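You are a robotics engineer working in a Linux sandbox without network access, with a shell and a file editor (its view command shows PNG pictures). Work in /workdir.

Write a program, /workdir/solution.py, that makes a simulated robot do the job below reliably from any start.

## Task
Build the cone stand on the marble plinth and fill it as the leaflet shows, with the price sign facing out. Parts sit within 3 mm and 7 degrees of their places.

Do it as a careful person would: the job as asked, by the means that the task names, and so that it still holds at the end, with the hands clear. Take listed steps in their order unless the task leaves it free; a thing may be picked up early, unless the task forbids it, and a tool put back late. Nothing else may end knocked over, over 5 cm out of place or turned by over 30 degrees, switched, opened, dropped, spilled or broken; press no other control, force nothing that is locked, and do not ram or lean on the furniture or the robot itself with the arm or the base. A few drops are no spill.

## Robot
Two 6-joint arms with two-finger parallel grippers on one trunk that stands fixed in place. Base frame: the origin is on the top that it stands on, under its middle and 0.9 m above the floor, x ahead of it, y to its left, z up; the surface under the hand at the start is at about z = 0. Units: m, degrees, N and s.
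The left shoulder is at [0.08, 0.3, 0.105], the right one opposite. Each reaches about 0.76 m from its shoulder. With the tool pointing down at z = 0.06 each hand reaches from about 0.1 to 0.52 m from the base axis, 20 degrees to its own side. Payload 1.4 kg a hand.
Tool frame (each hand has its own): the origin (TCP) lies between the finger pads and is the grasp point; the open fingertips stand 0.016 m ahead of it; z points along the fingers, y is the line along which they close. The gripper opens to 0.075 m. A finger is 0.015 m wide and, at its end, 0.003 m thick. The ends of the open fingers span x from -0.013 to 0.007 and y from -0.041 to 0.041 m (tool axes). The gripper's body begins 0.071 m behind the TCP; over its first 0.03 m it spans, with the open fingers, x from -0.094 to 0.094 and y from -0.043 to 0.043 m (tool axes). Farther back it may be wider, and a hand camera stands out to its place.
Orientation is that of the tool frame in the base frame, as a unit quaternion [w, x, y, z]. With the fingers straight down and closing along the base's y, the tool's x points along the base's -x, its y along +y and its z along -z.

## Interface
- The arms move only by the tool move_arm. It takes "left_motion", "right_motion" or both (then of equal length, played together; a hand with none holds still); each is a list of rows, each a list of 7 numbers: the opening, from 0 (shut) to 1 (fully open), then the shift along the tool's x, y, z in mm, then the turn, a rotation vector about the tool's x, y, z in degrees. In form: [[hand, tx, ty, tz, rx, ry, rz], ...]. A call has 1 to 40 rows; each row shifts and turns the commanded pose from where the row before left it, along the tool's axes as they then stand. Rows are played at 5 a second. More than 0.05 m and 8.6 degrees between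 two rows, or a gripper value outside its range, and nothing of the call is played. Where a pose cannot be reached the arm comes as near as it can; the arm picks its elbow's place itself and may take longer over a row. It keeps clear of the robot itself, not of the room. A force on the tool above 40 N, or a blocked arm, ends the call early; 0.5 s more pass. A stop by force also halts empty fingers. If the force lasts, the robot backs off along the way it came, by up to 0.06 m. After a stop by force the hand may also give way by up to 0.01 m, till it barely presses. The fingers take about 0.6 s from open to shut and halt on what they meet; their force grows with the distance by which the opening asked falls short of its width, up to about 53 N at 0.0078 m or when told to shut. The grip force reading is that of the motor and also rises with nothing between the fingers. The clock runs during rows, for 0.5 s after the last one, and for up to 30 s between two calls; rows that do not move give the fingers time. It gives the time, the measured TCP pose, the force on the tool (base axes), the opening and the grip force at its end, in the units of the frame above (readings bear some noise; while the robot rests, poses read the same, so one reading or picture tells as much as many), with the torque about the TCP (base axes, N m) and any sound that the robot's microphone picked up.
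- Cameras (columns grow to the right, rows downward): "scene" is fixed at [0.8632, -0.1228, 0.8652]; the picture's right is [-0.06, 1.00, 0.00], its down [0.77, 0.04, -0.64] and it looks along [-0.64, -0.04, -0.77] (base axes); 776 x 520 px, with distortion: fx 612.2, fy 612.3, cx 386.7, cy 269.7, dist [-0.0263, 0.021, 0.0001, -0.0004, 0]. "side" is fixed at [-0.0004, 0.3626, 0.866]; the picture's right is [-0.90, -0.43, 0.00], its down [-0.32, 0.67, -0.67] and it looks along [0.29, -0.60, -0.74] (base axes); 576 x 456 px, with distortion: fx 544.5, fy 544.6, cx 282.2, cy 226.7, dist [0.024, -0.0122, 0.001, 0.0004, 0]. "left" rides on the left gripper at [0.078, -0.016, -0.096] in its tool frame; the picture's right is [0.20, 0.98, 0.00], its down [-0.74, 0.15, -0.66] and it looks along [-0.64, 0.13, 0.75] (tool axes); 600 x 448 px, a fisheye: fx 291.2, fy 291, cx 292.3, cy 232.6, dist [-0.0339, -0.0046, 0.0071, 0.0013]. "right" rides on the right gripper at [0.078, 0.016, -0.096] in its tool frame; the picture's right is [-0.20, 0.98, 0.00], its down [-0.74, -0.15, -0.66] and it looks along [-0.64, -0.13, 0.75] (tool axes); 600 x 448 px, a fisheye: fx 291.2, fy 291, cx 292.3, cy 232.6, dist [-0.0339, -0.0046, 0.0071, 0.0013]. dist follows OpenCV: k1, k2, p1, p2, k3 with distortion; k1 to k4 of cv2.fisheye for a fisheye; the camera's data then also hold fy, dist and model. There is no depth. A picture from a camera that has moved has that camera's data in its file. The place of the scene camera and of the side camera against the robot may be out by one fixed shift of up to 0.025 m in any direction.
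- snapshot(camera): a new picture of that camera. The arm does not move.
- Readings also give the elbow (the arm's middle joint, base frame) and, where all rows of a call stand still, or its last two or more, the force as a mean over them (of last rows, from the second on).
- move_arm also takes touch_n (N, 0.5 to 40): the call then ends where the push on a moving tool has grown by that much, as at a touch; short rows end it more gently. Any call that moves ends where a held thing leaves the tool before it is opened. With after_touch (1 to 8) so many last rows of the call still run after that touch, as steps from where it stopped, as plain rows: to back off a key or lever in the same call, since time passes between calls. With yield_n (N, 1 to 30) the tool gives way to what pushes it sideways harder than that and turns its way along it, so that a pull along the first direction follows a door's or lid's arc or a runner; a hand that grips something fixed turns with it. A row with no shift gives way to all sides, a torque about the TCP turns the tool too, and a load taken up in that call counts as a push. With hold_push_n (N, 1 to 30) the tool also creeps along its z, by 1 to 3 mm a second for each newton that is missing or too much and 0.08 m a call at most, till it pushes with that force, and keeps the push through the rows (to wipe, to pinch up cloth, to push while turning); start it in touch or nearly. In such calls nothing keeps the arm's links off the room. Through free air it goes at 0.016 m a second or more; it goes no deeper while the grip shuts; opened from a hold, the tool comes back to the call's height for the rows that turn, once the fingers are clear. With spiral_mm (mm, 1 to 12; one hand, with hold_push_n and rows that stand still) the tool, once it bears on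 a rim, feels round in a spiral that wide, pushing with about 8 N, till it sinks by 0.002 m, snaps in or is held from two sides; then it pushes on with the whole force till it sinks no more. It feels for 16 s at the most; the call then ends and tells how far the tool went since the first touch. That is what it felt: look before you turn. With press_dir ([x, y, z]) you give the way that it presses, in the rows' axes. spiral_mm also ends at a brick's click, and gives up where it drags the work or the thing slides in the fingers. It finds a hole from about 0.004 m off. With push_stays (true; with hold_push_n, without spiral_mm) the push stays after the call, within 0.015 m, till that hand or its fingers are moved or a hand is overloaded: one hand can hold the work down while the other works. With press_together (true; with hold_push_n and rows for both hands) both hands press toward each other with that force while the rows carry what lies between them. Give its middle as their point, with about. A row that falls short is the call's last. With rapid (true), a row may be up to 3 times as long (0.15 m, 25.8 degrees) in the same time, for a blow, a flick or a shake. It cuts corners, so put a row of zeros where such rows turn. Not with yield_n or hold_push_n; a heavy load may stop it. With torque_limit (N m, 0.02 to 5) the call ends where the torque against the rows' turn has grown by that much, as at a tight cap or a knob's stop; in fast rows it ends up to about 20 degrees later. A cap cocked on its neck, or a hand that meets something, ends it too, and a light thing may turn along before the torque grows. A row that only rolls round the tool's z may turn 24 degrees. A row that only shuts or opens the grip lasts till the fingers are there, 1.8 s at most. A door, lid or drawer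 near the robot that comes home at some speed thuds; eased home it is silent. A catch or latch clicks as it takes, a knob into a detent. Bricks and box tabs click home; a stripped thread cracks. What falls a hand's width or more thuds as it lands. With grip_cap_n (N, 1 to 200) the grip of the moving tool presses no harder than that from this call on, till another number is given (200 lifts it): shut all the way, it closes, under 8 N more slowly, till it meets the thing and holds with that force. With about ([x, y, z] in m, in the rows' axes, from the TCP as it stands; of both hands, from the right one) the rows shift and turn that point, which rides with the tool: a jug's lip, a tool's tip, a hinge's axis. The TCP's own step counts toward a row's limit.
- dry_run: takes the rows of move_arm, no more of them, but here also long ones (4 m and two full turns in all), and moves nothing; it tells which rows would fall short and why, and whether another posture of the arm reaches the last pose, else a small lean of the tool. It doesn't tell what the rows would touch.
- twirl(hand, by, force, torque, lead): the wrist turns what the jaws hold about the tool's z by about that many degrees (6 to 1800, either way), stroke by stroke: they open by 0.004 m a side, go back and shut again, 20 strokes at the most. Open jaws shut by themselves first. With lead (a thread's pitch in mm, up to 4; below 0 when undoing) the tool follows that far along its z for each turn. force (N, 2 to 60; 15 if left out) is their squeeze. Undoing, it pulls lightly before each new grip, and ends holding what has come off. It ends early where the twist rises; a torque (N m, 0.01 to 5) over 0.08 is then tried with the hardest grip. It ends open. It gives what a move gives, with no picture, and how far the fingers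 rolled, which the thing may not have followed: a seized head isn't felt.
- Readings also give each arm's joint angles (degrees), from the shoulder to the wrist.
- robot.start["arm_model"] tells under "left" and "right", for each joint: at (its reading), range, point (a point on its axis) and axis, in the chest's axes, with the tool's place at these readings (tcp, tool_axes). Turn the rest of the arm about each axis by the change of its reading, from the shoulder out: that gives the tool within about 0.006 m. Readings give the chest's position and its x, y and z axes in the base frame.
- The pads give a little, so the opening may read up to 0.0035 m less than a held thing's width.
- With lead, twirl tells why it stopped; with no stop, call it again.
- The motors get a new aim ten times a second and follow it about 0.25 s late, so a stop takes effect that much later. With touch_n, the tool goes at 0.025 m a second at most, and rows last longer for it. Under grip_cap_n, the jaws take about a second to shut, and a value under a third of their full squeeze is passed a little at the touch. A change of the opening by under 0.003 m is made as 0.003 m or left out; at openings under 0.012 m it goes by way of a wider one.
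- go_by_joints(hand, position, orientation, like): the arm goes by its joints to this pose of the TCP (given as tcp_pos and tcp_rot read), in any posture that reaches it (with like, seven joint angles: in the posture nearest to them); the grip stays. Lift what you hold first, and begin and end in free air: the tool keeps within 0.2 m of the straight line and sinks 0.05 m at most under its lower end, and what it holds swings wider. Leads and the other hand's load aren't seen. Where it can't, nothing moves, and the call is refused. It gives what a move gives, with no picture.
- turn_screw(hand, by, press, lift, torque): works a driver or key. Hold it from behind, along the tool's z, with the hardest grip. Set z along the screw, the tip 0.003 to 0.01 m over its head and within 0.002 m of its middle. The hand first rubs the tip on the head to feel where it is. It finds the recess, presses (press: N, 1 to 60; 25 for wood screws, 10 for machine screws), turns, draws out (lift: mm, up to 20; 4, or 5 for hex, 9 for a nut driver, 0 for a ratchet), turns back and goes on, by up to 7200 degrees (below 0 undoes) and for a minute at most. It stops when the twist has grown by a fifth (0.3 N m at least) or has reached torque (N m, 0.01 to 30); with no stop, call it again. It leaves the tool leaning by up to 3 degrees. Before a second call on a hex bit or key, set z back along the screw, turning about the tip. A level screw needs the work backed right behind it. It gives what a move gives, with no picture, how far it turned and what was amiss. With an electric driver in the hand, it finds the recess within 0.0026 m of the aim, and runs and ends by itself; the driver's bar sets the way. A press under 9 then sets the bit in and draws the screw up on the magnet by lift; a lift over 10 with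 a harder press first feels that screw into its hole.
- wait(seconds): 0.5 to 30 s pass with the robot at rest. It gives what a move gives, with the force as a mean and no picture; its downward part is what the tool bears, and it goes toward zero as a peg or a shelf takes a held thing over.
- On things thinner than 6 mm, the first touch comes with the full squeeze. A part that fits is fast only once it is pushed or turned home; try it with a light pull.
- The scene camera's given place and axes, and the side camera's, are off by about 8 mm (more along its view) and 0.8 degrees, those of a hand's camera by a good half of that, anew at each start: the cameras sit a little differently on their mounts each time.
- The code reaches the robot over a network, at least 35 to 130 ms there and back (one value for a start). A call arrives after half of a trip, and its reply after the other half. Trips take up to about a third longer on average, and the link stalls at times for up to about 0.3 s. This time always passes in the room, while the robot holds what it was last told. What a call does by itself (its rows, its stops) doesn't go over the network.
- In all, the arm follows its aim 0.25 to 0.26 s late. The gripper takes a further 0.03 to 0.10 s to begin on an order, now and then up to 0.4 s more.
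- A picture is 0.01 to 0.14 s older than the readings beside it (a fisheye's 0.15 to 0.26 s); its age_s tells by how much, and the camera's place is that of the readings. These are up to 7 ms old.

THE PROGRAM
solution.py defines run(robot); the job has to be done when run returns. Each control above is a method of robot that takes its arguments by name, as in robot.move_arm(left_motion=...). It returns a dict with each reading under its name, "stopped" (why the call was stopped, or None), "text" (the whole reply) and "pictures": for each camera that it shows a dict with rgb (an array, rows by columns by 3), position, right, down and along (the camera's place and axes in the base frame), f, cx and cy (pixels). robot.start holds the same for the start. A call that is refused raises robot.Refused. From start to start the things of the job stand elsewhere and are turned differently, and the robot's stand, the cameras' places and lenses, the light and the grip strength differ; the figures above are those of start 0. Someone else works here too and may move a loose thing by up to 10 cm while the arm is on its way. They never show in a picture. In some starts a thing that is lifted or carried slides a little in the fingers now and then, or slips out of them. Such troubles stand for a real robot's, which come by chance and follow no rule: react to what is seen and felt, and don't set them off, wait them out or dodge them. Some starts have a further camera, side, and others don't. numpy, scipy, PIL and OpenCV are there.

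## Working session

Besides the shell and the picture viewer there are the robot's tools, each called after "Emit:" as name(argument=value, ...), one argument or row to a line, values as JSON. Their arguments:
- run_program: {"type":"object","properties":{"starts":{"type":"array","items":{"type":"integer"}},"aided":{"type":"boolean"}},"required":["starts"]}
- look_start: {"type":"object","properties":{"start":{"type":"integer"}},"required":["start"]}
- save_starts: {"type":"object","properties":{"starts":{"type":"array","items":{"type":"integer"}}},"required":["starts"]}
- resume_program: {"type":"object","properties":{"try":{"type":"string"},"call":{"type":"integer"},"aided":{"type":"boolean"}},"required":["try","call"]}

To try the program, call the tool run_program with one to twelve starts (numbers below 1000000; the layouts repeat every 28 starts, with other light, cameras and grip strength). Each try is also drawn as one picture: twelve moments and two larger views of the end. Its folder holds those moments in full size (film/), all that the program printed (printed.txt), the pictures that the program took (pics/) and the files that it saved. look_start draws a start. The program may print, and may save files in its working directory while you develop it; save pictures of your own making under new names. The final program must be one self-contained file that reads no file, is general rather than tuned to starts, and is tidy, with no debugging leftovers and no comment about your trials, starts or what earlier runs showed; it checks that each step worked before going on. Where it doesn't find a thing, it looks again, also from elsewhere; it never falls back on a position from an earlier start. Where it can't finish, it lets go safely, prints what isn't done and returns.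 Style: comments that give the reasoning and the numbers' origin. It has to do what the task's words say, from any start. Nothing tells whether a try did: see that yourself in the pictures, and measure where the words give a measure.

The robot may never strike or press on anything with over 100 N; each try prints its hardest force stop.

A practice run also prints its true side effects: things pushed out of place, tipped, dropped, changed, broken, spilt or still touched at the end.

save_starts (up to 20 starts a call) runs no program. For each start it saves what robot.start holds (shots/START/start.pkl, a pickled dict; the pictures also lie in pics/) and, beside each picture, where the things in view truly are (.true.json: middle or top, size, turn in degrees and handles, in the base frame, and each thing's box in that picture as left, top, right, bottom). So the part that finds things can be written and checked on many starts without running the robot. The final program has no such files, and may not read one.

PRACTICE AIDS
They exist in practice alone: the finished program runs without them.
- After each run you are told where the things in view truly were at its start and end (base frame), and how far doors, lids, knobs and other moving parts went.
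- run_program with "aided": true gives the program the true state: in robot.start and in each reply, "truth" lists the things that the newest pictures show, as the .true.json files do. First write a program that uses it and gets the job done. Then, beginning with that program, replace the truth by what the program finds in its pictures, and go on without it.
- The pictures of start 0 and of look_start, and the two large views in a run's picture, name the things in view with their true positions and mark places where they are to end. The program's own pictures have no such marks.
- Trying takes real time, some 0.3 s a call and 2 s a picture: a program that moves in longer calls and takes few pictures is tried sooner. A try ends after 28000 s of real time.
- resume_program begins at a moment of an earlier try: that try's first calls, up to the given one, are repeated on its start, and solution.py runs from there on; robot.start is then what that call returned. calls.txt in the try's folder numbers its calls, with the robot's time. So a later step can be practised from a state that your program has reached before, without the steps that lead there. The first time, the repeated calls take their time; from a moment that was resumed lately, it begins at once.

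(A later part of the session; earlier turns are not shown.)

Emit:
run_program(
  starts=[1135,1143,1146,1127,1123,1139],
)

```text
start 1135: the program ran to its end; ended at 1217 s after 416 calls; force stops 0; side effects: none; picture: runs/017_start1135/film.png
truly, at the start (base frame, m): marble plinth middle [0.17, -0.13, 0.011], turned 175.0 degrees; pink upright middle [0.246, -0.531, 0.054], turned 1.0 degrees; pink upright middle [0.336, -0.53, 0.054], turned 1.0 degrees; white holed shelf middle [0.325, -0.41, 0.028], turned 1.0 degrees; price sign middle [0.426, -0.529, 0.036], turned -89.0 degrees; red snack cone middle [0.27, 0.018, 0.067], turned -57.0 degrees; yellow snack cone middle [0.458, 0.089, 0.027], turned 112.0 degrees; green snack cone middle [0.299, 0.092, 0.027], turned -45.0 degrees; water bottle cap middle [0.382, 0.312, 0.007], turned -90.0 degrees; wooden cone board middle [0.403, 0.155, 0.03], turned -90.0 degrees; leaflet middle [0.559, -0.232, 0.133], turned -89.0 degrees; wooden parts board middle [0.325, -0.46, 0.012], turned -89.0 degrees; water bottle middle [0.678, 0.204, 0.106], turned -98.0 degrees; purple mug middle [0.603, -0.561, 0.046], turned 7.0 degrees; zested lime middle [0.73, -0.36, 0.027], turned -159.0 degrees; small black dish middle [0.755, -0.375, 0.015], turned -90.0 degrees
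truly, at the end (base frame, m): marble plinth middle [0.17, -0.13, 0.011], turned 175.0 degrees; pink upright middle [0.054, -0.134, 0.052], turned 85.0 degrees; pink upright middle [0.283, -0.154, 0.052], turned 85.0 degrees; white holed shelf middle [0.169, -0.144, 0.082], turned -5.0 degrees; price sign middle [0.173, -0.09, 0.034], turned 176.0 degrees; red snack cone middle [0.237, -0.15, 0.075], turned -29.0 degrees; yellow snack cone middle [0.169, -0.144, 0.075], turned -50.0 degrees; green snack cone middle [0.101, -0.138, 0.075], turned -66.0 degrees; wooden parts board middle [0.325, -0.46, 0.012], turned -89.0 degrees
truly, parts that move: gas lighter trigger slides from 0 (shut) to 6 (open) mm: -0 at the start, -0 to -0 on the way, -0 at the end
1.] w 57.0 tool z [-0. -0. -1.] lift 28
#374 1094s look r prsi+54/64(4)
#376 1096s look r prsi+60/66(0)
#379 1100s look r prsi+59/71(1)
#382 1104s look r prsi+52/58(1) local [-0.3  0.1 19.9] | slid [-0.  0.  0.  0. -0. -0.] sd [1.1 0.8 0.9 0.6 0.8 0.6]
#382 1104s   held gap 57.0 grip 51
#382 1104s plan price sign 0.6 right direct 0s
#382 1104s PLACE price sign goal [177.2 -92.3  34.3] release 7
#386 1131s look r pl+20/25(1) prsi?0/8(-1) | slid [ 0.  0.  0.  0.  0. -0.] sd [0.4 1.2 1.3 2.2 0.8 0.6] at [ 1.5  1.5 27.7  0.2  0.2  0.1]
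#388 1133s look r pl+22/28(0) prsi?0/7(-1) grco?24/46(1)>28/45(3) | slid [ 0. -0. -0.  0.  0.  0.] sd [0.4 1.2 1.3 2.2 0.8 0.6] at [-0.1  0.9 28.3 -0.  -0.1  0. ]
#388 1133s WATCH
#391 1147s look l pl+84/92(0) prsi+72/76(2) | slid [-0.5 -0.2  1.  -0.5 -1.1 -0.6] sd [0.4 0.9 0.8 1.  0.7 0.9] at [-0.2  1.4 29.6  1.1  0.4 -0.5]
#394 1150s look r pl+15/21(0) prsi?0/0(-1) | slid [-0.5 -0.3  1.  -0.5 -1.1 -0.6] sd [0.4 0.9 0.8 1.  0.7 0.9] at [-0.3  0.1 16.2  0.2  0.   0. ]
#395 1150s look l pl+68/77(1) prsi+52/64(1) | slid [-0.4 -0.1  1.1 -0.5 -1.1 -0.5] sd [0.3 0.9 0.7 0.9 0.6 0.8] at [-0.4  0.1 16.3  0.2  0.1  0.2]
#398 1155s   inserted to 4.5
#399 1155s look r pl?14/15(0) prsi?0/0(-1) | slid [-0.4 -0.1  1.1 -0.5 -1.1 -0.5] sd [0.6 1.3 1.1 1.9 0.6 0.8] at [-0.   0.4  4.2 -0.4 -0.1 -0.1]
#400 1155s look l pl+64/79(1) prsi+41/43(1) | slid [-0.6 -0.1  1.6 -0.4 -1.4 -0.3] sd [0.3 1.1 0.9 1.5 0.6 0.8] at [ 0.   0.7  4.8 -0.1 -0.1  0.2]
#405 1172s look r pl+23/29(1) prsi?0/1(-1)
#407 1180s look r pl+54/57(2) prsi+97/102(0)
#407 1180s sits price sign True [-0.2  0.4 -1.5 -0.8 -0.3  0.6]
#407 1180s REVIEW
#409 1187s look r pl+63/68(2) yeco?29/62(7)>36/60(15)
#412 1200s look r pl+65/79(1)
#414 1206s look r pl+75/86(2)
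The stand is built and filled.
right [7.39, -1.73, -1.18, -0.1, -1.12, -0.59] [-0.41, 0.13, 0.8, 0.72, 1.4, 2.47] [0.0, 0.05, -0.0, 0.46, 0.52, 0.0] [0.0, -0.0, 0.0, -0.0, 0.0, 0.0] [0.98, 2.1, -2.98, -0.44, 0.19, -0.38]
left [-2.67, 1.53, 0.04, -0.03, -0.46, -0.22] [-0.15, -0.13, -0.01, -2.51, -0.8, 1.33] [0.0, 0.04, 0.0, 0.49, 0.76, 0.0] [0.0, -0.0, 0.0, 0.0, -0.0, 0.0] [2.56, 0.37, -5.16, -0.29, 0.19, 0.02]
   pl [ 173.1 -132.3    0.1] pabo [ 324.5 -465.    -0.1] cobo [411.6 150.6  -0. ] le [ 560.3 -238.7    0. ] sh [ 171.8 -146.8   82.2] fiup [ 286.2 -158.    52.2] seup [  57.2 -135.1   51.6] prsi [176.9 -92.8  32.8] reco [ 240.3 -153.7   72.9] yeco [ 172.  -146.7   72.7] grco [ 103.6 -139.9   72.8]
real 1942 s, cpu 157 s

start 1143: the program ran to its end; ended at 1497 s after 481 calls; force stops 0; side effects: none; picture: runs/017_start1143/film.png
truly, at the start (base frame, m): marble plinth middle [0.219, 0.035, 0.011], turned 12.0 degrees; pink upright middle [0.205, -0.333, 0.054], turned 3.0 degrees; pink upright middle [0.295, -0.329, 0.054], turned 3.0 degrees; white holed shelf middle [0.279, -0.21, 0.028], turned 3.0 degrees; price sign middle [0.385, -0.325, 0.036], turned -87.0 degrees; red snack cone middle [0.48, 0.25, 0.027], turned 83.0 degrees; yellow snack cone middle [0.56, 0.367, 0.017], turned -170.0 degrees; green snack cone middle [0.361, 0.279, 0.027], turned 165.0 degrees; wooden cone board middle [0.403, 0.355, 0.03], turned -90.0 degrees; wooden parts board middle [0.281, -0.26, 0.012], turned -87.0 degrees; purple mug middle [0.612, -0.338, 0.046], turned 4.0 degrees; water bottle cap middle [0.382, 0.512, 0.007], turned -90.0 degrees; leaflet middle [0.507, -0.024, 0.133], turned -87.0 degrees; water bottle middle [0.679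, 0.404, 0.106], turned -97.0 degrees; small black dish middle [0.755, -0.175, 0.015], turned -90.0 degrees; gas lighter middle [0.824, -0.341, 0.01], turned 29.0 degrees
truly, at the end (base frame, m): marble plinth middle [0.219, 0.035, 0.011], turned 11.0 degrees; pink upright middle [0.329, 0.072, 0.052], turned 102.0 degrees; pink upright middle [0.103, 0.026, 0.052], turned 102.0 degrees; white holed shelf middle [0.216, 0.049, 0.082], turned 12.0 degrees; price sign middle [0.227, -0.004, 0.034], turned 12.0 degrees; red snack cone middle [0.15, 0.034, 0.075], turned 55.0 degrees; yellow snack cone middle [0.216, 0.05, 0.075], turned 160.0 degrees; green snack cone middle [0.282, 0.061, 0.075], turned -6.0 degrees; water bottle cap middle [0.382, 0.512, 0.007], turned -90.0 degrees; wooden cone board middle [0.403, 0.355, 0.03], turned -90.0 degrees; wooden parts board middle [0.281, -0.26, 0.012], turned -87.0 degrees
truly, parts that move: gas lighter trigger slides from 0 (shut) to 6 (open) mm: -0 at the start, -0 to -0 on the way, -0 at the end
  -0.7] lift 28
#429 1348s look r prsi+89/107(7)
#431 1349s look r prsi+84/107(2)
#435 1354s look r prsi+92/107(2)
#438 1358s look r prsi+101/109(15) local [12.3 -0.5 14. ] | slid [ 0.  0.  0.  0. -0.  0.] sd [0.6 1.  0.5 0.8 0.4 0.9]
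#438 1358s   held gap 57.0 grip 57
#438 1358s plan price sign 0.2 right direct 0s
#438 1358s PLACE price sign goal [214.4  -6.   34.5] release 0
#441 1370s look r pl+90/96(2) prsi+96/109(6) | slid [ 1.2 -0.2 -0.9  0.1 -2.4  0.6] sd [0.3 0.7 0.3 0.9 0.3 0.8] at [ 1.9 -0.2 31.5 -2.6 -0.3 -0.2]
#444 1373s look r pl+87/96(4) prsi+90/108(2) | slid [ 1.3 -0.3 -0.9  0.2 -2.4  0.8] sd [0.2 0.6 0.2 0.7 0.2 0.7] at [-1.9  0.5 29.1  0.1  0.1  0.8]
#444 1373s WATCH
#447 1387s look l pl+55/62(1) prsi+37/51(1) | slid [ 1.5 -0.2 -1.1  0.6 -3.   1.1] sd [0.5 0.4 0.5 0.8 0.9 0.6] at [-1.7  0.3 29.  -0.5  0.1  1.3]
#453 1393s look r pl+77/96(1) prsi+86/107(0) | slid [ 1.5 -0.4 -1.1  0.5 -2.9  1.2] sd [0.3 0.4 0.3 0.7 0.3 0.5] at [-0.4 -0.4 16.4  0.   0.  -0.1]
#454 1393s look l pl+51/60(0) prsi+28/35(2) | slid [ 1.6 -0.3 -1.2  0.5 -2.7  1.2] sd [0.3 0.3 0.3 0.6 0.3 0.4] at [-0.4 -0.1 16.3  0.3  0.  -0.1]
#461 1410s   inserted to 2.2
#462 1410s look r pl+50/69(1) prsi+70/89(3) yeco?32/60(0)>33/63(2) | slid [ 2.6 -0.3 -1.5  0.4 -4.3  1.2] sd [0.3 0.7 0.3 1.5 0.2 0.4] at [ 0.1  1.   2.7 -1.7 -0.1  0.1]
#463 1410s look l pl+44/57(2) prsi+16/21(2) | slid [ 2.  -0.3 -0.8  0.5 -3.3  1.3] sd [0.3 0.6 0.3 1.3 0.2 0.4] at [ 0.1  0.4  2.8 -0.7 -0.1  0.1]
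#468 1427s look r pl+74/91(2) prsi+101/107(0)
#470 1435s look r pl+73/75(1) prsi+114/124(2)
#470 1435s sits price sign True [ 0.2 -0.8 -0.1 -0.8  0.1  0.6]
#470 1435s REVIEW
#475 1464s look l pl+67/71(1) reco?47/79(1)>52/77(6)
#477 1473s look l pl+88/91(1)
#479 1482s look l pl+64/70(0)
The stand is built and filled.
right [0.59, 1.45, -0.61, 0.16, -0.56, -0.43] [-0.3, 0.32, 0.3, 3.55, 0.62, 3.23] [0.0, 0.04, 0.01, 0.39, 0.7, 0.0] [0.0, 0.0, 0.0, -0.0, -0.0, 0.0] [2.19, -3.54, -5.66, -0.38, 0.04, 0.15]
left [-8.53, -2.18, -0.74, -0.0, -1.16, -0.43] [-0.3, 0.25, 0.42, -0.45, 0.41, -2.64] [0.0, 0.05, 0.03, 0.45, 0.69, 0.0] [0.0, -0.0, 0.0, 0.0, 0.0, 0.0] [-8.49, 1.81, 4.12, -0.39, 0.07, 0.14]
   pl [207.2  33.    0.2] pabo [ 266.1 -263.3   -0.1] cobo [394.8 351.3  -0. ] le [494.6 -29.   -0. ] sh [204.3  46.9  82.2] fiup [91.4 25.3 52.3] seup [317.6  68.8  51.9] prsi [214.9  -7.2  34.3] reco [138.1  32.8  72.6] yeco [204.2  48.   72.1] grco [270.3  58.8  72.6] boca [375.6 509.2  -0. ]
real 2293 s, cpu 200 s

start 1146: the program ran to its end; ended at 1224 s after 404 calls; force stops 0; side effects: none; picture: runs/017_start1146/film.png
truly, at the start (base frame, m): marble plinth middle [0.215, 0.041, 0.011], turned -3.0 degrees; pink upright middle [0.182, -0.32, 0.054], turned -4.0 degrees; pink upright middle [0.272, -0.326, 0.054], turned -4.0 degrees; white holed shelf middle [0.271, -0.206, 0.028], turned -4.0 degrees; price sign middle [0.362, -0.333, 0.036], turned -94.0 degrees; red snack cone middle [0.519, 0.335, 0.027], turned 103.0 degrees; yellow snack cone middle [0.532, 0.475, 0.027], turned -112.0 degrees; green snack cone middle [0.316, 0.486, 0.027], turned -117.0 degrees; water bottle cap middle [0.389, 0.537, 0.007], turned -88.0 degrees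; wooden parts board middle [0.267, -0.256, 0.012], turned -94.0 degrees; wooden cone board middle [0.414, 0.381, 0.03], turned -88.0 degrees; purple mug middle [0.627, -0.397, 0.046], turned 22.0 degrees; leaflet middle [0.518, -0.048, 0.133], turned -94.0 degrees; small black dish middle [0.755, -0.175, 0.015], turned -90.0 degrees; water bottle middle [0.688, 0.437, 0.106], turned -96.0 degrees; gas lighter middle [0.848, -0.35, 0.01], turned 13.0 degrees
truly, at the end (base frame, m): marble plinth middle [0.215, 0.041, 0.011], turned -3.0 degrees; pink upright middle [0.331, 0.049, 0.052], turned 87.0 degrees; pink upright middle [0.1, 0.062, 0.052], turned -93.0 degrees; white holed shelf middle [0.216, 0.055, 0.082], turned -3.0 degrees; price sign middle [0.212, 0.002, 0.034], turned -3.0 degrees; red snack cone middle [0.149, 0.058, 0.075], turned 61.0 degrees; yellow snack cone middle [0.215, 0.054, 0.075], turned -33.0 degrees; green snack cone middle [0.283, 0.05, 0.075], turned -3.0 degrees; water bottle cap middle [0.389, 0.537, 0.007], turned -88.0 degrees; wooden cone board middle [0.414, 0.381, 0.03], turned -88.0 degrees; wooden parts board middle [0.267, -0.256, 0.012], turned -94.0 degrees
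truly, parts that move: gas lighter trigger slides from 0 (shut) to 6 (open) mm: -0 at the start, -0 to -0 on the way, -0 at the end
7] lift 28
#357 1074s look r prsi+95/106(4)
#359 1076s look r prsi+84/106(1)
#361 1078s look r prsi+78/79(1)
#364 1082s look r prsi+70/82(3) local [10.9  0.1 14.1] | slid [-0. -0. -0.  0. -0.  0.] sd [0.6 1.  0.5 1.1 0.4 1. ]
#364 1082s   held gap 57.1 grip 51
#364 1082s plan price sign 0.1 right direct 0s
#364 1082s PLACE price sign goal [211.   -0.8  34.5] release 0
#367 1095s look r pl+93/95(1) prsi+73/83(1) | slid [-0.2 -0.1  0.6 -0.1  0.4  0.1] sd [0.3 0.9 0.3 1.4 0.3 0.8] at [ 0.4 -3.  27.3 -0.1 -0.3 -0.5]
#369 1096s look r pl+101/103(1) prsi+73/82(0) | slid [-0.2 -0.1  0.5 -0.1  0.6  0.1] sd [0.2 0.7 0.3 1.2 0.2 0.7] at [-0.3  0.2 28.7  0.4  0.   0.2]
#369 1096s WATCH
#372 1110s look l pl+56/66(1) prsi+36/50(0) | slid [-0.1 -0.1  0.2 -0.1  0.8  0.1] sd [0.5 0.4 0.5 0.8 0.9 0.7] at [-0.3  0.9 28.9  0.6 -0.   0.3]
#375 1113s look r pl+86/94(1) prsi+92/107(0) | slid [-0.1 -0.1  0.3 -0.1  0.7  0.2] sd [0.3 0.4 0.3 0.7 0.3 0.6] at [-0.5  0.3 16.8 -0.1  0.   0.2]
#376 1113s look l pl+53/64(2) prsi+30/38(0) grco?34/58(0)>35/57(1) | slid [-0.2 -0.2  0.3 -0.1  0.7  0.2] sd [0.3 0.3 0.3 0.6 0.3 0.5] at [-0.5  0.2 16.8 -0.   0.   0.2]
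#381 1121s   inserted to 0.1
#382 1121s look r pl+32/36(0) prsi+81/88(0) | slid [-0.2 -0.2  0.3 -0.1  0.8  0.2] sd [0.3 0.7 0.3 1.4 0.2 0.5] at [-0.1  1.4 -0.2  0.6 -0.1  0.2]
#383 1121s look l pl+43/54(0) prsi+14/22(0) grco?30/58(0)>31/54(1) | slid [-0.4 -0.2  0.5 -0.1  0.6  0.2] sd [0.3 0.4 0.3 1.1 0.2 0.5] at [-0.1  1.1 -0.1  0.3 -0.1  0.2]
#388 1138s look r pl+81/84(1) prsi+93/104(0)
#390 1144s look r pl+58/60(1) prsi+105/122(1)
#390 1144s sits price sign True [-0.2 -0.1 -0.1 -0.2  0.1  1.1]
#390 1144s REVIEW
#395 1170s look l pl+66/69(1)
#398 1187s look l pl+79/89(6)
#402 1212s look l pl+68/72(2)
The stand is built and filled.
right [1.92, -0.46, -1.78, -0.08, -1.16, -0.06] [-0.04, 0.47, -0.39, 1.19, -0.47, 1.06] [0.0, 0.06, 0.09, 0.41, 0.86, 0.0] [0.0, 0.0, 0.0, -0.0, 0.0, 0.0] [-4.15, -6.58, -8.29, 0.09, -0.01, -0.17]
left [-0.0, -2.03, -1.85, -0.08, -1.53, 0.01] [0.0, 0.61, 0.12, -0.07, -0.41, -0.97] [0.0, 0.05, 0.03, 0.43, 0.9, 0.0] [-0.0, -0.0, 0.0, 0.0, -0.0, -0.0] [-0.85, -2.7, 5.14, 0.44, -0.43, -0.17]
   pl [213.3  39.1   0.2] pabo [ 264.5 -259.2   -0.2] cobo [414.4 378.8  -0. ] le [516.5 -50.7   0. ] sh [213.7  52.9  82.3] fiup [99.6 59.9 50.2] seup [329.2  45.9  51.9] prsi [210.9  -0.9  34. ] reco [147.   56.6  72.5] yeco [213.2  52.6  72.6] grco [281.6  48.1  72.5] boca [389.1 535.3  -0. ]
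real 1960 s, cpu 174 s

start 1127: the program ran to its end; ended at 1252 s after 401 calls; force stops 0; side effects: none; picture: runs/017_start1127/film.png
truly, at the start (base frame, m): marble plinth middle [0.231, 0.047, 0.011], turned -133.0 degrees; pink upright middle [0.196, -0.348, 0.054], turned 1.0 degrees; pink upright middle [0.286, -0.346, 0.054], turned 1.0 degrees; white holed shelf middle [0.274, -0.226, 0.028], turned 1.0 degrees; price sign middle [0.376, -0.344, 0.036], turned -89.0 degrees; red snack cone middle [0.422, 0.475, 0.027], turned 59.0 degrees; yellow snack cone middle [0.475, 0.252, 0.027], turned 143.0 degrees; green snack cone middle [0.389, 0.277, 0.027], turned 22.0 degrees; wooden cone board middle [0.411, 0.348, 0.03], turned -96.0 degrees; wooden parts board middle [0.275, -0.276, 0.012], turned -89.0 degrees; water bottle cap middle [0.382, 0.512, 0.007], turned -90.0 degrees; leaflet middle [0.506, -0.046, 0.133], turned -89.0 degrees; purple mug middle [0.692, -0.352, 0.046], turned -13.0 degrees; water bottle middle [0.678, 0.404, 0.106], turned -98.0 degrees; zested lime middle [0.73, -0.16, 0.027], turned -159.0 degrees; small black dish middle [0.755, -0.175, 0.015], turned -90.0 degrees
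truly, at the end (base frame, m): marble plinth middle [0.231, 0.047, 0.011], turned -133.0 degrees; pink upright middle [0.162, -0.046, 0.052], turned -43.0 degrees; pink upright middle [0.32, 0.121, 0.052], turned 137.0 degrees; white holed shelf middle [0.242, 0.038, 0.082], turned 47.0 degrees; price sign middle [0.202, 0.074, 0.034], turned -134.0 degrees; red snack cone middle [0.288, 0.088, 0.075], turned -77.0 degrees; yellow snack cone middle [0.241, 0.036, 0.075], turned -13.0 degrees; green snack cone middle [0.195, -0.013, 0.075], turned 47.0 degrees; water bottle cap middle [0.382, 0.512, 0.007], turned -90.0 degrees; wooden cone board middle [0.411, 0.348, 0.03], turned -96.0 degrees; wooden parts board middle [0.275, -0.276, 0.012], turned -89.0 degrees
sp [ 0.  0. 20.] y [1. 0. 0.] z [ 0.  0. -1.] w 57.0 tool z [-0. -0. -1.] lift 28
#348 1091s look r prsi+45/63(15)
#351 1094s look r prsi+49/66(17)
#354 1097s look r prsi+49/69(16)
#357 1101s look r prsi+50/57(5) local [-0.7 -0.2 20.4] | slid [-0.  0.  0. -0.  0. -0.] sd [0.7 1.1 0.9 0.5 0.8 0.6]
#357 1101s   held gap 56.9 grip 54
#357 1101s plan price sign 1.0 right direct 0s
#357 1101s PLACE price sign goal [193.5  77.5  34.4] release 0
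#361 1121s look r pl+23/23(1) prsi+24/24(0) | slid [-0.3  0.  -0.1  0.1  0.3 -0.1] sd [0.4 0.9 1.2 1.8 0.8 0.6] at [-0.7 -0.2 32.4 -0.8  0.2  0.1]
#363 1123s look r pl+20/20(0) prsi+24/24(0) | slid [-0.3  0.  -0.1  0.1  0.3 -0.1] sd [0.4 0.9 1.2 1.8 0.8 0.6] at [ 1.6  1.  28.9 -0.  -0.3 -0.3]
#363 1123s WATCH
#366 1134s look l pl+81/88(4) prsi+71/85(5) | slid [-0.5 -0.3  1.   0.1  0.5  1.2] sd [0.6 0.5 0.3 1.  0.6 0.6] at [ 1.8  0.8 30.4 -0.2 -0.4  1.1]
#372 1141s look r pl?0/8(-1) prsi?0/1(-1) | slid [-0.5 -0.3  1.   0.1  0.5  1.2] sd [0.6 0.6 0.5 1.  0.6 0.6] at [ 0.2 -0.2 16.   0.2 -0.1 -0.2]
#373 1141s look l pl+71/82(0) prsi+76/83(2) | slid [-0.4 -0.6  1.1 -0.3  0.2  1.3] sd [0.5 0.5 0.3 0.8 0.5 0.4] at [ 0.4 -0.2 16.2  0.5  0.3  0. ]
#378 1148s   inserted to 0.8
#379 1148s look r pl?0/0(-1) prsi?0/0(-1) | slid [-0.4 -0.6  1.1 -0.3  0.2  1.3] sd [2.6 3.1 2.5 1.9 0.8 0.8] at [-0.1 -0.4  0.8 -0.   0.2  0.1]
#380 1148s look l pl+62/73(0) prsi+52/55(1) | slid [-0.4 -0.6  1.1 -0.3  0.2  1.5] sd [1.8 1.6 0.9 1.4 0.6 0.6] at [ 0.  -0.9  0.3  0.1  0.2  0.6]
#385 1163s look r prsi?0/3(-1)
#392 1208s look l pl+55/58(7) prsi+117/120(1)
#392 1208s sits price sign True [ 0.8  0.  -0.9 -0.7  0.3 -0.4]
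#392 1208s REVIEW
#395 1220s look l pl+84/90(1)
#397 1229s look l pl+84/95(2)
#399 1238s look l pl+68/77(1)
The stand is built and filled.
right [-3.86, -1.5, -1.17, -0.17, -0.8, 0.25] [0.18, 0.09, -0.36, -0.24, 1.68, -0.6] [0.0, 0.05, 0.05, 0.44, 0.86, 0.0] [-0.0, 0.0, -0.0, -0.0, -0.0, -0.0] [-3.03, 5.83, 14.12, 0.17, 0.36, 0.15]
left [2.05, -0.97, -3.58, -0.36, -1.3, 0.93] [0.65, 0.11, 0.68, 2.73, -0.48, 1.01] [0.0, 0.06, 0.03, 0.51, 0.85, 0.0] [0.0, 0.0, 0.0, 0.0, 0.0, 0.0] [2.79, 2.82, -13.26, -0.02, 0.1, -0.1]
   pl [223.3  50.7   0.2] pabo [ 272.1 -271.8   -0.1] cobo [398.9 355.   -0.1] le [499.8 -37.2   0. ] sh [233.7  41.9  82.2] fiup [311.2 126.4  52.1] seup [156.  -43.7  52.2] prsi [193.2  77.9  34.1] reco [279.6  92.7  72.9] yeco [233.6  40.5  73.1] grco [188.5  -9.5  72.9] boca [366.7 518.5  -0. ]
real 1994 s, cpu 144 s

start 1123: the program ran to its end; ended at 1248 s after 429 calls; force stops 0; side effects: none; picture: runs/017_start1123/film.png
truly, at the start (base frame, m): marble plinth middle [0.274, -0.114, 0.011], turned -155.0 degrees; pink upright middle [0.238, -0.496, 0.054], turned -1.0 degrees; pink upright middle [0.328, -0.498, 0.054], turned -1.0 degrees; white holed shelf middle [0.32, -0.378, 0.028], turned -1.0 degrees; price sign middle [0.418, -0.499, 0.036], turned -91.0 degrees; red snack cone middle [0.474, 0.098, 0.027], turned 50.0 degrees; yellow snack cone middle [0.56, 0.205, 0.067], turned -66.0 degrees; green snack cone middle [0.407, 0.235, 0.027], turned 101.0 degrees; water bottle cap middle [0.382, 0.312, 0.007], turned -90.0 degrees; wooden cone board middle [0.403, 0.155, 0.03], turned -90.0 degrees; wooden parts board middle [0.319, -0.428, 0.012], turned -91.0 degrees; water bottle middle [0.678,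 0.204, 0.106], turned -98.0 degrees
truly, at the end (base frame, m): marble plinth middle [0.274, -0.114, 0.011], turned -155.0 degrees; pink upright middle [0.384, -0.077, 0.052], turned 115.0 degrees; pink upright middle [0.176, -0.177, 0.052], turned 116.0 degrees; white holed shelf middle [0.28, -0.127, 0.082], turned 26.0 degrees; price sign middle [0.257, -0.078, 0.034], turned -155.0 degrees; red snack cone middle [0.341, -0.098, 0.075], turned -34.0 degrees; yellow snack cone middle [0.279, -0.127, 0.075], turned -171.0 degrees; green snack cone middle [0.218, -0.155, 0.075], turned 40.0 degrees; wooden parts board middle [0.319, -0.428, 0.012], turned -91.0 degrees; water bottle cap middle [0.382, 0.312, 0.007], turned -90.0 degrees
.0 tool z [-0.  0. -1.] lift 28
#381 1097s look r prsi+46/64(3)
#383 1099s look r prsi+50/66(8)
#386 1102s look r prsi+43/70(6)
#389 1106s look r prsi+51/59(2) local [-1.2  0.1 19.2] | slid [ 0. -0.  0.  0. -0. -0.] sd [1.  0.8 0.9 0.5 0.8 0.6]
#389 1106s   held gap 57.0 grip 59
#389 1106s plan price sign 0.4 right direct 0s
#389 1106s PLACE price sign goal [268.7 -72.3  34.5] release 0
#393 1128s look r pl+16/21(2) prsi+23/24(0) | slid [-0.2  0.  -0.1  0.1  0.2 -0. ] sd [0.4 0.9 1.2 1.9 0.8 0.6] at [ 1.9 -0.7 30.4  0.   0.1 -0. ]
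#395 1130s look r pl+18/20(0) prsi?0/9(-1) | slid [-0.2  0.  -0.1  0.1  0.2 -0. ] sd [0.4 0.9 1.2 1.9 0.8 0.6] at [ 0.3 -0.2 27.7  0.1 -0.1 -0. ]
#395 1130s WATCH
#398 1145s look l pl+99/103(2) prsi+77/92(2) | slid [-0.6 -0.1  0.3 -0.  -1.1 -0.4] sd [0.4 0.5 0.4 0.9 0.6 0.6] at [ 0.3  0.8 27.9  1.5 -0.  -0.5]
#402 1149s look r pl?0/11(-1) prsi?0/0(-1) | slid [-0.6 -0.1  0.3 -0.  -1.1 -0.4] sd [0.5 0.6 0.5 0.9 0.6 0.6] at [-0.1 -0.3 15.8  0.  -0.   0.3]
#403 1149s look l pl+80/93(2) prsi+69/89(1) | slid [-0.7 -0.2  0.5 -0.3 -1.  -0.2] sd [0.4 0.5 0.4 0.7 0.5 0.5] at [ 0.  -0.2 16.1 -0.1  0.2  0.4]
#408 1156s   inserted to 0.5
#409 1156s look r pl?0/0(-1) prsi?0/0(-1) | slid [-0.7 -0.2  0.5 -0.3 -1.  -0.2] sd [2.6 2.8 2.1 1.8 0.7 0.9] at [-0.6 -0.1  0.5 -0.   0.1 -0.1]
#410 1156s look l pl+61/80(0) prsi+52/53(1) | slid [-0.9 -0.3  0.4 -0.4 -0.5 -0.1] sd [1.3 1.7 1.1 1.2 0.5 0.7] at [-0.2 -0.8  0.2 -0.6  0.1  0.4]
#415 1174s look r pl+22/26(1) prsi?0/0(-1) grco?21/44(1)>27/46(4)
#417 1181s look r pl+41/56(7) prsi+104/108(1)
#417 1181s sits price sign True [-0.9  0.4 -1.2 -0.7 -1.9 -0.4]
#417 1181s REVIEW
#420 1194s look r pl+80/89(3)
#423 1210s look r pl+61/68(5)
#426 1228s look r pl+58/71(2)
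The stand is built and filled.
right [-7.45, -3.03, 0.53, -0.37, -0.1, 0.85] [0.59, -0.91, 0.03, -6.11, 0.69, -1.2] [0.0, 0.08, -0.02, 0.41, 0.54, 0.0] [0.0, 0.0, 0.0, 0.0, 0.0, -0.0] [-4.93, 4.98, 9.62, -0.2, -0.21, -0.33]
left [1.83, 1.92, -3.22, 0.01, -1.44, 1.16] [0.81, 0.94, -0.97, 0.69, -0.97, 0.29] [0.0, 0.03, 0.13, 0.39, 0.8, 0.0] [0.0, -0.0, -0.0, 0.0, 0.0, 0.0] [-1.7, 1.35, -5.66, 0.46, -0.03, -0.2]
   pl [ 287.  -108.2    0.2] pabo [ 341.9 -420.3   -0.1] cobo [409.  165.5  -0.1] le [ 575.  -191.7   -0. ] sh [ 293.9 -120.8   82.2] fiup [ 191.2 -173.5   51.8] seup [395.5 -67.4  51.4] prsi [269.9 -72.3  33.4] reco [353.6 -90.4  72.9] yeco [ 292.2 -120.5   73.1] grco [ 232.6 -150.8   73. ] boca [382.9 322.   -0. ]
real 2012 s, cpu 178 s

start 1139: the program ran to its end; ended at 1312 s after 438 calls; force stops 0; side effects: none; picture: runs/017_start1139/film.png
truly, at the start (base frame, m): marble plinth middle [0.356, -0.2, 0.011], turned -93.0 degrees; pink upright middle [0.241, -0.593, 0.054], turned 2.0 degrees; pink upright middle [0.331, -0.589, 0.054], turned 2.0 degrees; white holed shelf middle [0.317, -0.47, 0.028], turned 2.0 degrees; price sign middle [0.421, -0.586, 0.036], turned -88.0 degrees; red snack cone middle [0.397, -0.033, 0.024], turned -85.0 degrees; yellow snack cone middle [0.42, 0.088, 0.027], turned 87.0 degrees; green snack cone middle [0.233, 0.286, 0.017], turned -66.0 degrees; water bottle cap middle [0.382, 0.262, 0.007], turned -90.0 degrees; leaflet middle [0.546, -0.286, 0.133], turned -88.0 degrees; wooden cone board middle [0.403, 0.105, 0.03], turned -90.0 degrees; wooden parts board middle [0.318, -0.52, 0.012], turned -88.0 degrees; water bottle middle [0.678, 0.154, 0.106], turned -98.0 degrees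; zested lime middle [0.73, -0.41, 0.027], turned -159.0 degrees; small black dish middle [0.755, -0.425, 0.015], turned -90.0 degrees; empty flavouring bottle middle [0.776, -0.402, 0.029], turned -90.0 degrees
truly, at the end (base frame, m): marble plinth middle [0.356, -0.2, 0.011], turned -93.0 degrees; pink upright middle [0.365, -0.316, 0.052], turned -3.0 degrees; pink upright middle [0.376, -0.086, 0.052], turned -3.0 degrees; white holed shelf middle [0.37, -0.201, 0.082], turned 87.0 degrees; price sign middle [0.316, -0.198, 0.034], turned -92.0 degrees; red snack cone middle [0.372, -0.134, 0.075], turned -63.0 degrees; yellow snack cone middle [0.371, -0.2, 0.075], turned -92.0 degrees; green snack cone middle [0.365, -0.269, 0.075], turned -77.0 degrees; wooden parts board middle [0.318, -0.52, 0.012], turned -88.0 degrees
 -0.7] lift 28
#388 1158s look r prsi+93/107(7)
#391 1161s look r prsi+82/106(1)
#396 1166s look r prsi+95/107(0)
#399 1171s look r prsi+88/108(8) local [12.3 -0.4 13.4] | slid [ 0.  0.  0. -0. -0.  0.] sd [0.6 1.  0.6 0.9 0.4 1. ]
#399 1171s   held gap 56.7 grip 57
#399 1171s plan price sign 0.4 right direct 0s
#399 1171s PLACE price sign goal [ 314.3 -197.8   34.5] release 7
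#403 1196s look r pl+91/96(2) prsi+90/109(3) | slid [-0.4  0.   0.5 -0.3  2.9 -0.1] sd [0.3 0.6 0.3 0.8 0.3 0.8] at [-3.3 -1.  28.2  3.4  0.4  0.3]
#406 1199s look r pl+91/95(1) prsi+94/110(3) | slid [-0.4 -0.   0.5 -0.8  2.9 -0.5] sd [0.2 0.5 0.2 0.6 0.2 0.7] at [ 0.3  1.2 30.8 -0.1 -0.1 -0.8]
#406 1199s WATCH
#409 1216s look l pl+84/97(1) prsi+65/75(11) | slid [0.2 0.  0.2 0.6 0.8 1.8] sd [0.5 0.5 0.4 0.7 0.6 0.5] at [ 0.7  0.9 30.7 -2.2 -0.7  1.7]
#412 1219s look r pl+84/95(0) prsi+86/111(7) | slid [-0.1  0.2  0.2  0.9  1.6  1.5] sd [0.3 0.4 0.3 0.6 0.3 0.5] at [-0.2  0.  16.4  0.8  0.4  0.1]
#413 1219s look l pl+64/81(0) prsi+51/68(3) | slid [-0.   0.2  0.1  1.   1.1  1.5] sd [0.3 0.4 0.3 0.6 0.3 0.4] at [-0.2  0.  16.4  0.3  0.4  0.1]
#417 1225s   inserted to 7.4
#418 1225s look r pl+79/83(1) prsi+85/97(3) yeco?32/54(0)>32/55(1) | slid [-0.8  0.1  0.7  0.9  2.   1.5] sd [0.3 0.7 0.3 1.3 0.2 0.4] at [ 0.1 -0.2  7.   1.4 -0.3 -0.2]
#419 1225s look l pl+55/77(1) prsi+51/54(3) | slid [-0.4  0.1  0.3  0.9  1.5  1.6] sd [0.3 0.4 0.3 1.  0.2 0.4] at [ 0.1  0.3  7.   1.  -0.3 -0.2]
#424 1244s look r pl+88/92(0) prsi+96/123(3)
#427 1257s look r pl+47/58(3) prsi+83/91(9)
#427 1257s sits price sign True [ 0.3  0.3 -1.  -1.   0.1  0.5]
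#427 1257s REVIEW
#430 1270s look r pl+90/96(2)
#433 1282s look r pl+74/83(5)
#436 1297s look r pl+74/84(1)
The stand is built and filled.
right [4.33, 0.7, -2.93, -0.21, -0.7, -0.04] [-0.03, -0.08, 0.13, 1.48, 0.34, 1.21] [0.0, 0.05, -0.02, 0.43, 0.68, 0.0] [0.0, -0.0, 0.0, -0.0, 0.0, 0.0] [0.89, -3.87, 4.16, -0.2, 0.34, 0.11]
left [-1.3, 0.35, -1.29, -0.12, -0.79, -0.05] [-0.04, 0.07, -0.16, 0.29, 0.78, 1.57] [0.0, 0.05, 0.07, 0.38, 0.9, 0.0] [0.0, -0.0, -0.0, -0.0, 0.0, -0.0] [0.61, -0.39, -1.04, -0.29, 0.14, 0.17]
   pl [ 354.3 -199.8    0.2] pabo [ 316.7 -520.3   -0.2] cobo [401.5 106.7  -0. ] le [ 544.7 -285.1   -0. ] sh [ 367.9 -200.5   82.1] fiup [373.2 -85.3  52.2] seup [ 363.1 -315.3   52. ] prsi [ 314.2 -198.4   33.9] reco [ 370.4 -133.3   72.6] yeco [ 368.9 -199.6   72.9] grco [ 363.5 -268.4   72.8] boca [379.4 262.8  -0. ]
real 2026 s, cpu 130 s
```

```bash
cd /workdir; ls runs/017_start1135; for s in 1135 1143 1146 1127 1123 1139; do echo == $s; grep "!!\|DET\[[^b]\|PLACE.*stopover\|sits.*False" runs/017_start$s/printed.txt | sed -n '/^#[0-9][0-9][0-9]\|^#[5-9][0-9] /p' | cut -c1-170; done
```

```text
calls.txt
film
film.png
log.pkl
pics
printed.txt
solution.py
== 1135
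#193 609s PLACE yellow cone stopover [192.  113.6  16.5] release 1.5
#349 1040s PLACE price sign stopover [ 244.4 -534.7   36.2] release 0
== 1143
#308 1025s PLACE red cone stopover [182.5 189.7  16.5] release 1.5
#309 !! the red cone slipped out of the fingers
#314 1057s look l pl+35/44(0) DET[reco [481.1 244.2  27.1] 94/98]
#332 1101s PLACE red cone stopover [184.4 263.7  16.5] release 1.5
== 1146
#151 !! the shelf slipped out of the fingers
#159 568s look r pl+114/114(1) pabo?32/64(2)>33/63(5) DET[sh [ 284.9 -172.5   26.7] 124/156]
#245 778s sits yellow cone False [-0.6 -2.  -3.2  1.1  0.7  0. ]
#245 !! the yellow cone has not stayed in its place
#258 809s PLACE red cone stopover [206.3 162.2  16.5] release 1.5
== 1127
#66 !! the right arm stopped on its way: out of reach
#316 1008s PLACE price sign stopover [ 374.8 -337.9   36.2] release 0
== 1123
#244 758s PLACE red cone stopover [197.7  74.9  16.5] release 1.5
#302 !! no good grasp brings the green cone on
#361 1057s PLACE price sign stopover [ 261.9 -491.6   36.2] release 0
== 1139
#206 !! no good grasp brings the yellow cone on
#284 886s PLACE green cone stopover [194.5 -28.6  16.5] release 1.5
```

View /workdir/runs/017_start1135/film.png

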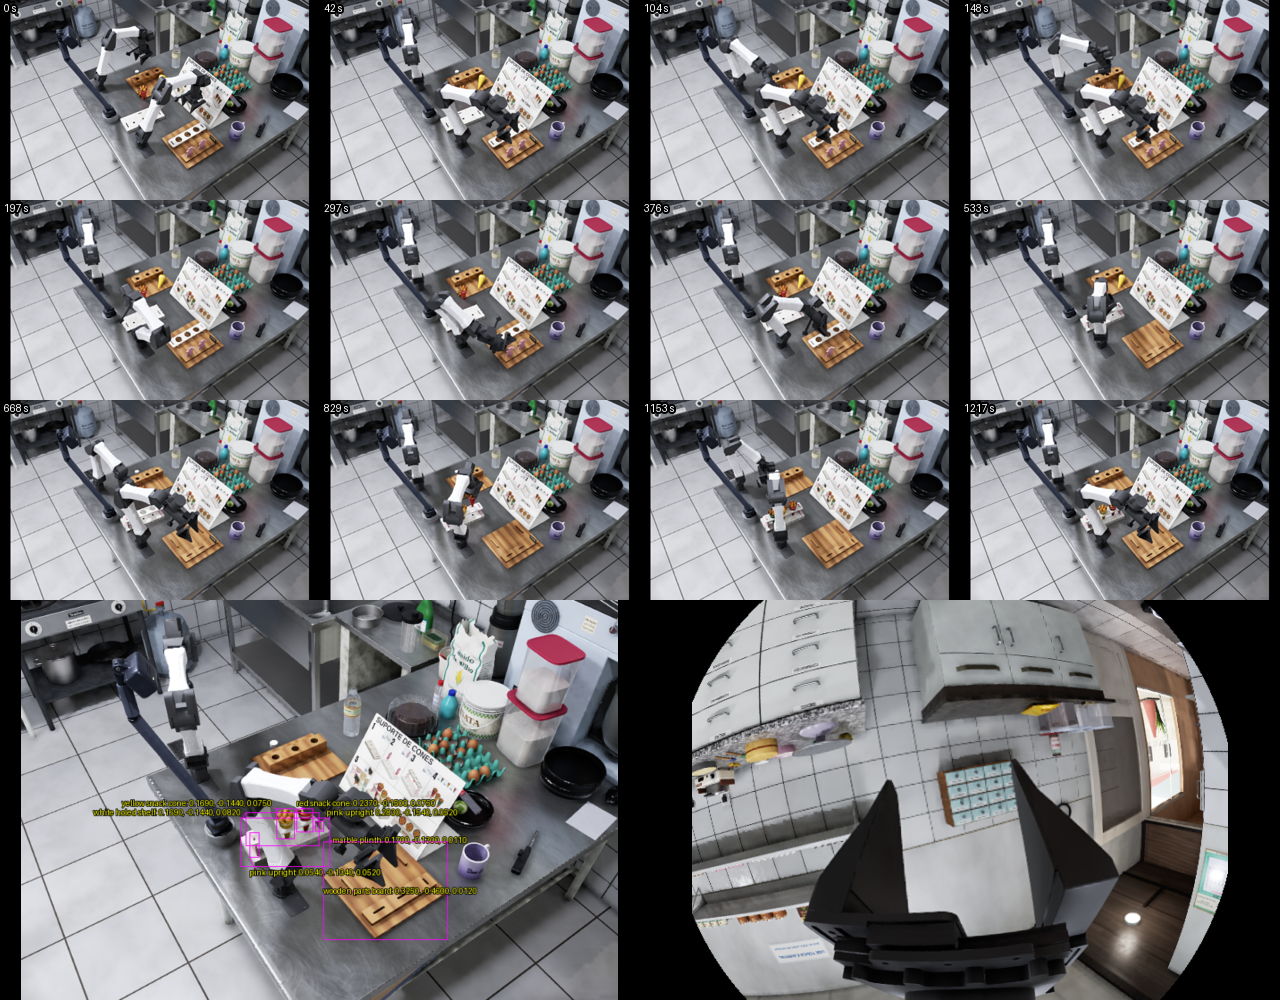

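```bash
cd /workdir && ls && wc -l src/p*.py && diff -rq src src_v8; ls runs | tail -20
```

```text
__pycache__
a1.py
a2.py
a3.py
a4.py
a5.py
ana.py
cal18.pkl
cm.py
dev
dv.py
e1.py
e2.py
e3.py
e4.py
e5.py
e6.py
ed.py
fake.py
geo.py
kin0.py
mk.sh
mkr.py
mont.py
pics
rp.py
runs
sb.py
sh.py
shots
sim.py
solution.py
src
src_v1
src_v2
src_v3
src_v4
src_v5
src_v6
src_v7
src_v8
start0
t1.py
t10.py
t11.py
t12.py
t13.py
t14.py
t15.py
t16.py
t17.py
t18.py
t19.py
t2.py
t20.py
t21.py
t22.py
t23.py
t24.py
t25.py
t26.py
t27.py
t28.py
t29.py
t3.py
t30.py
t31.py
t32.py
t33.py
t34.py
t35.py
t36.py
t37.py
t38.py
t39.py
t4.py
t40.py
t41.py
t42.py
t5.py
t6.py
t7.py
t8.py
t9.py
tr.py
v
zm.py
   209 src/p1_maths.py
   309 src/p2_shapes.py
   292 src/p3_belief.py
   424 src/p4_vision.py
   256 src/p5_plan.py
   193 src/p6_move.py
   470 src/p7_job.py
  2153 total
013_start242
013_start243
013_start248
014_start232
015_start253
015_start258
015_start262
015_start267
015_start271
015_start275
016_start1001
016_start1010
016_start1016
016_start1025
017_start1123
017_start1127
017_start1135
017_start1139
017_start1143
017_start1146
```

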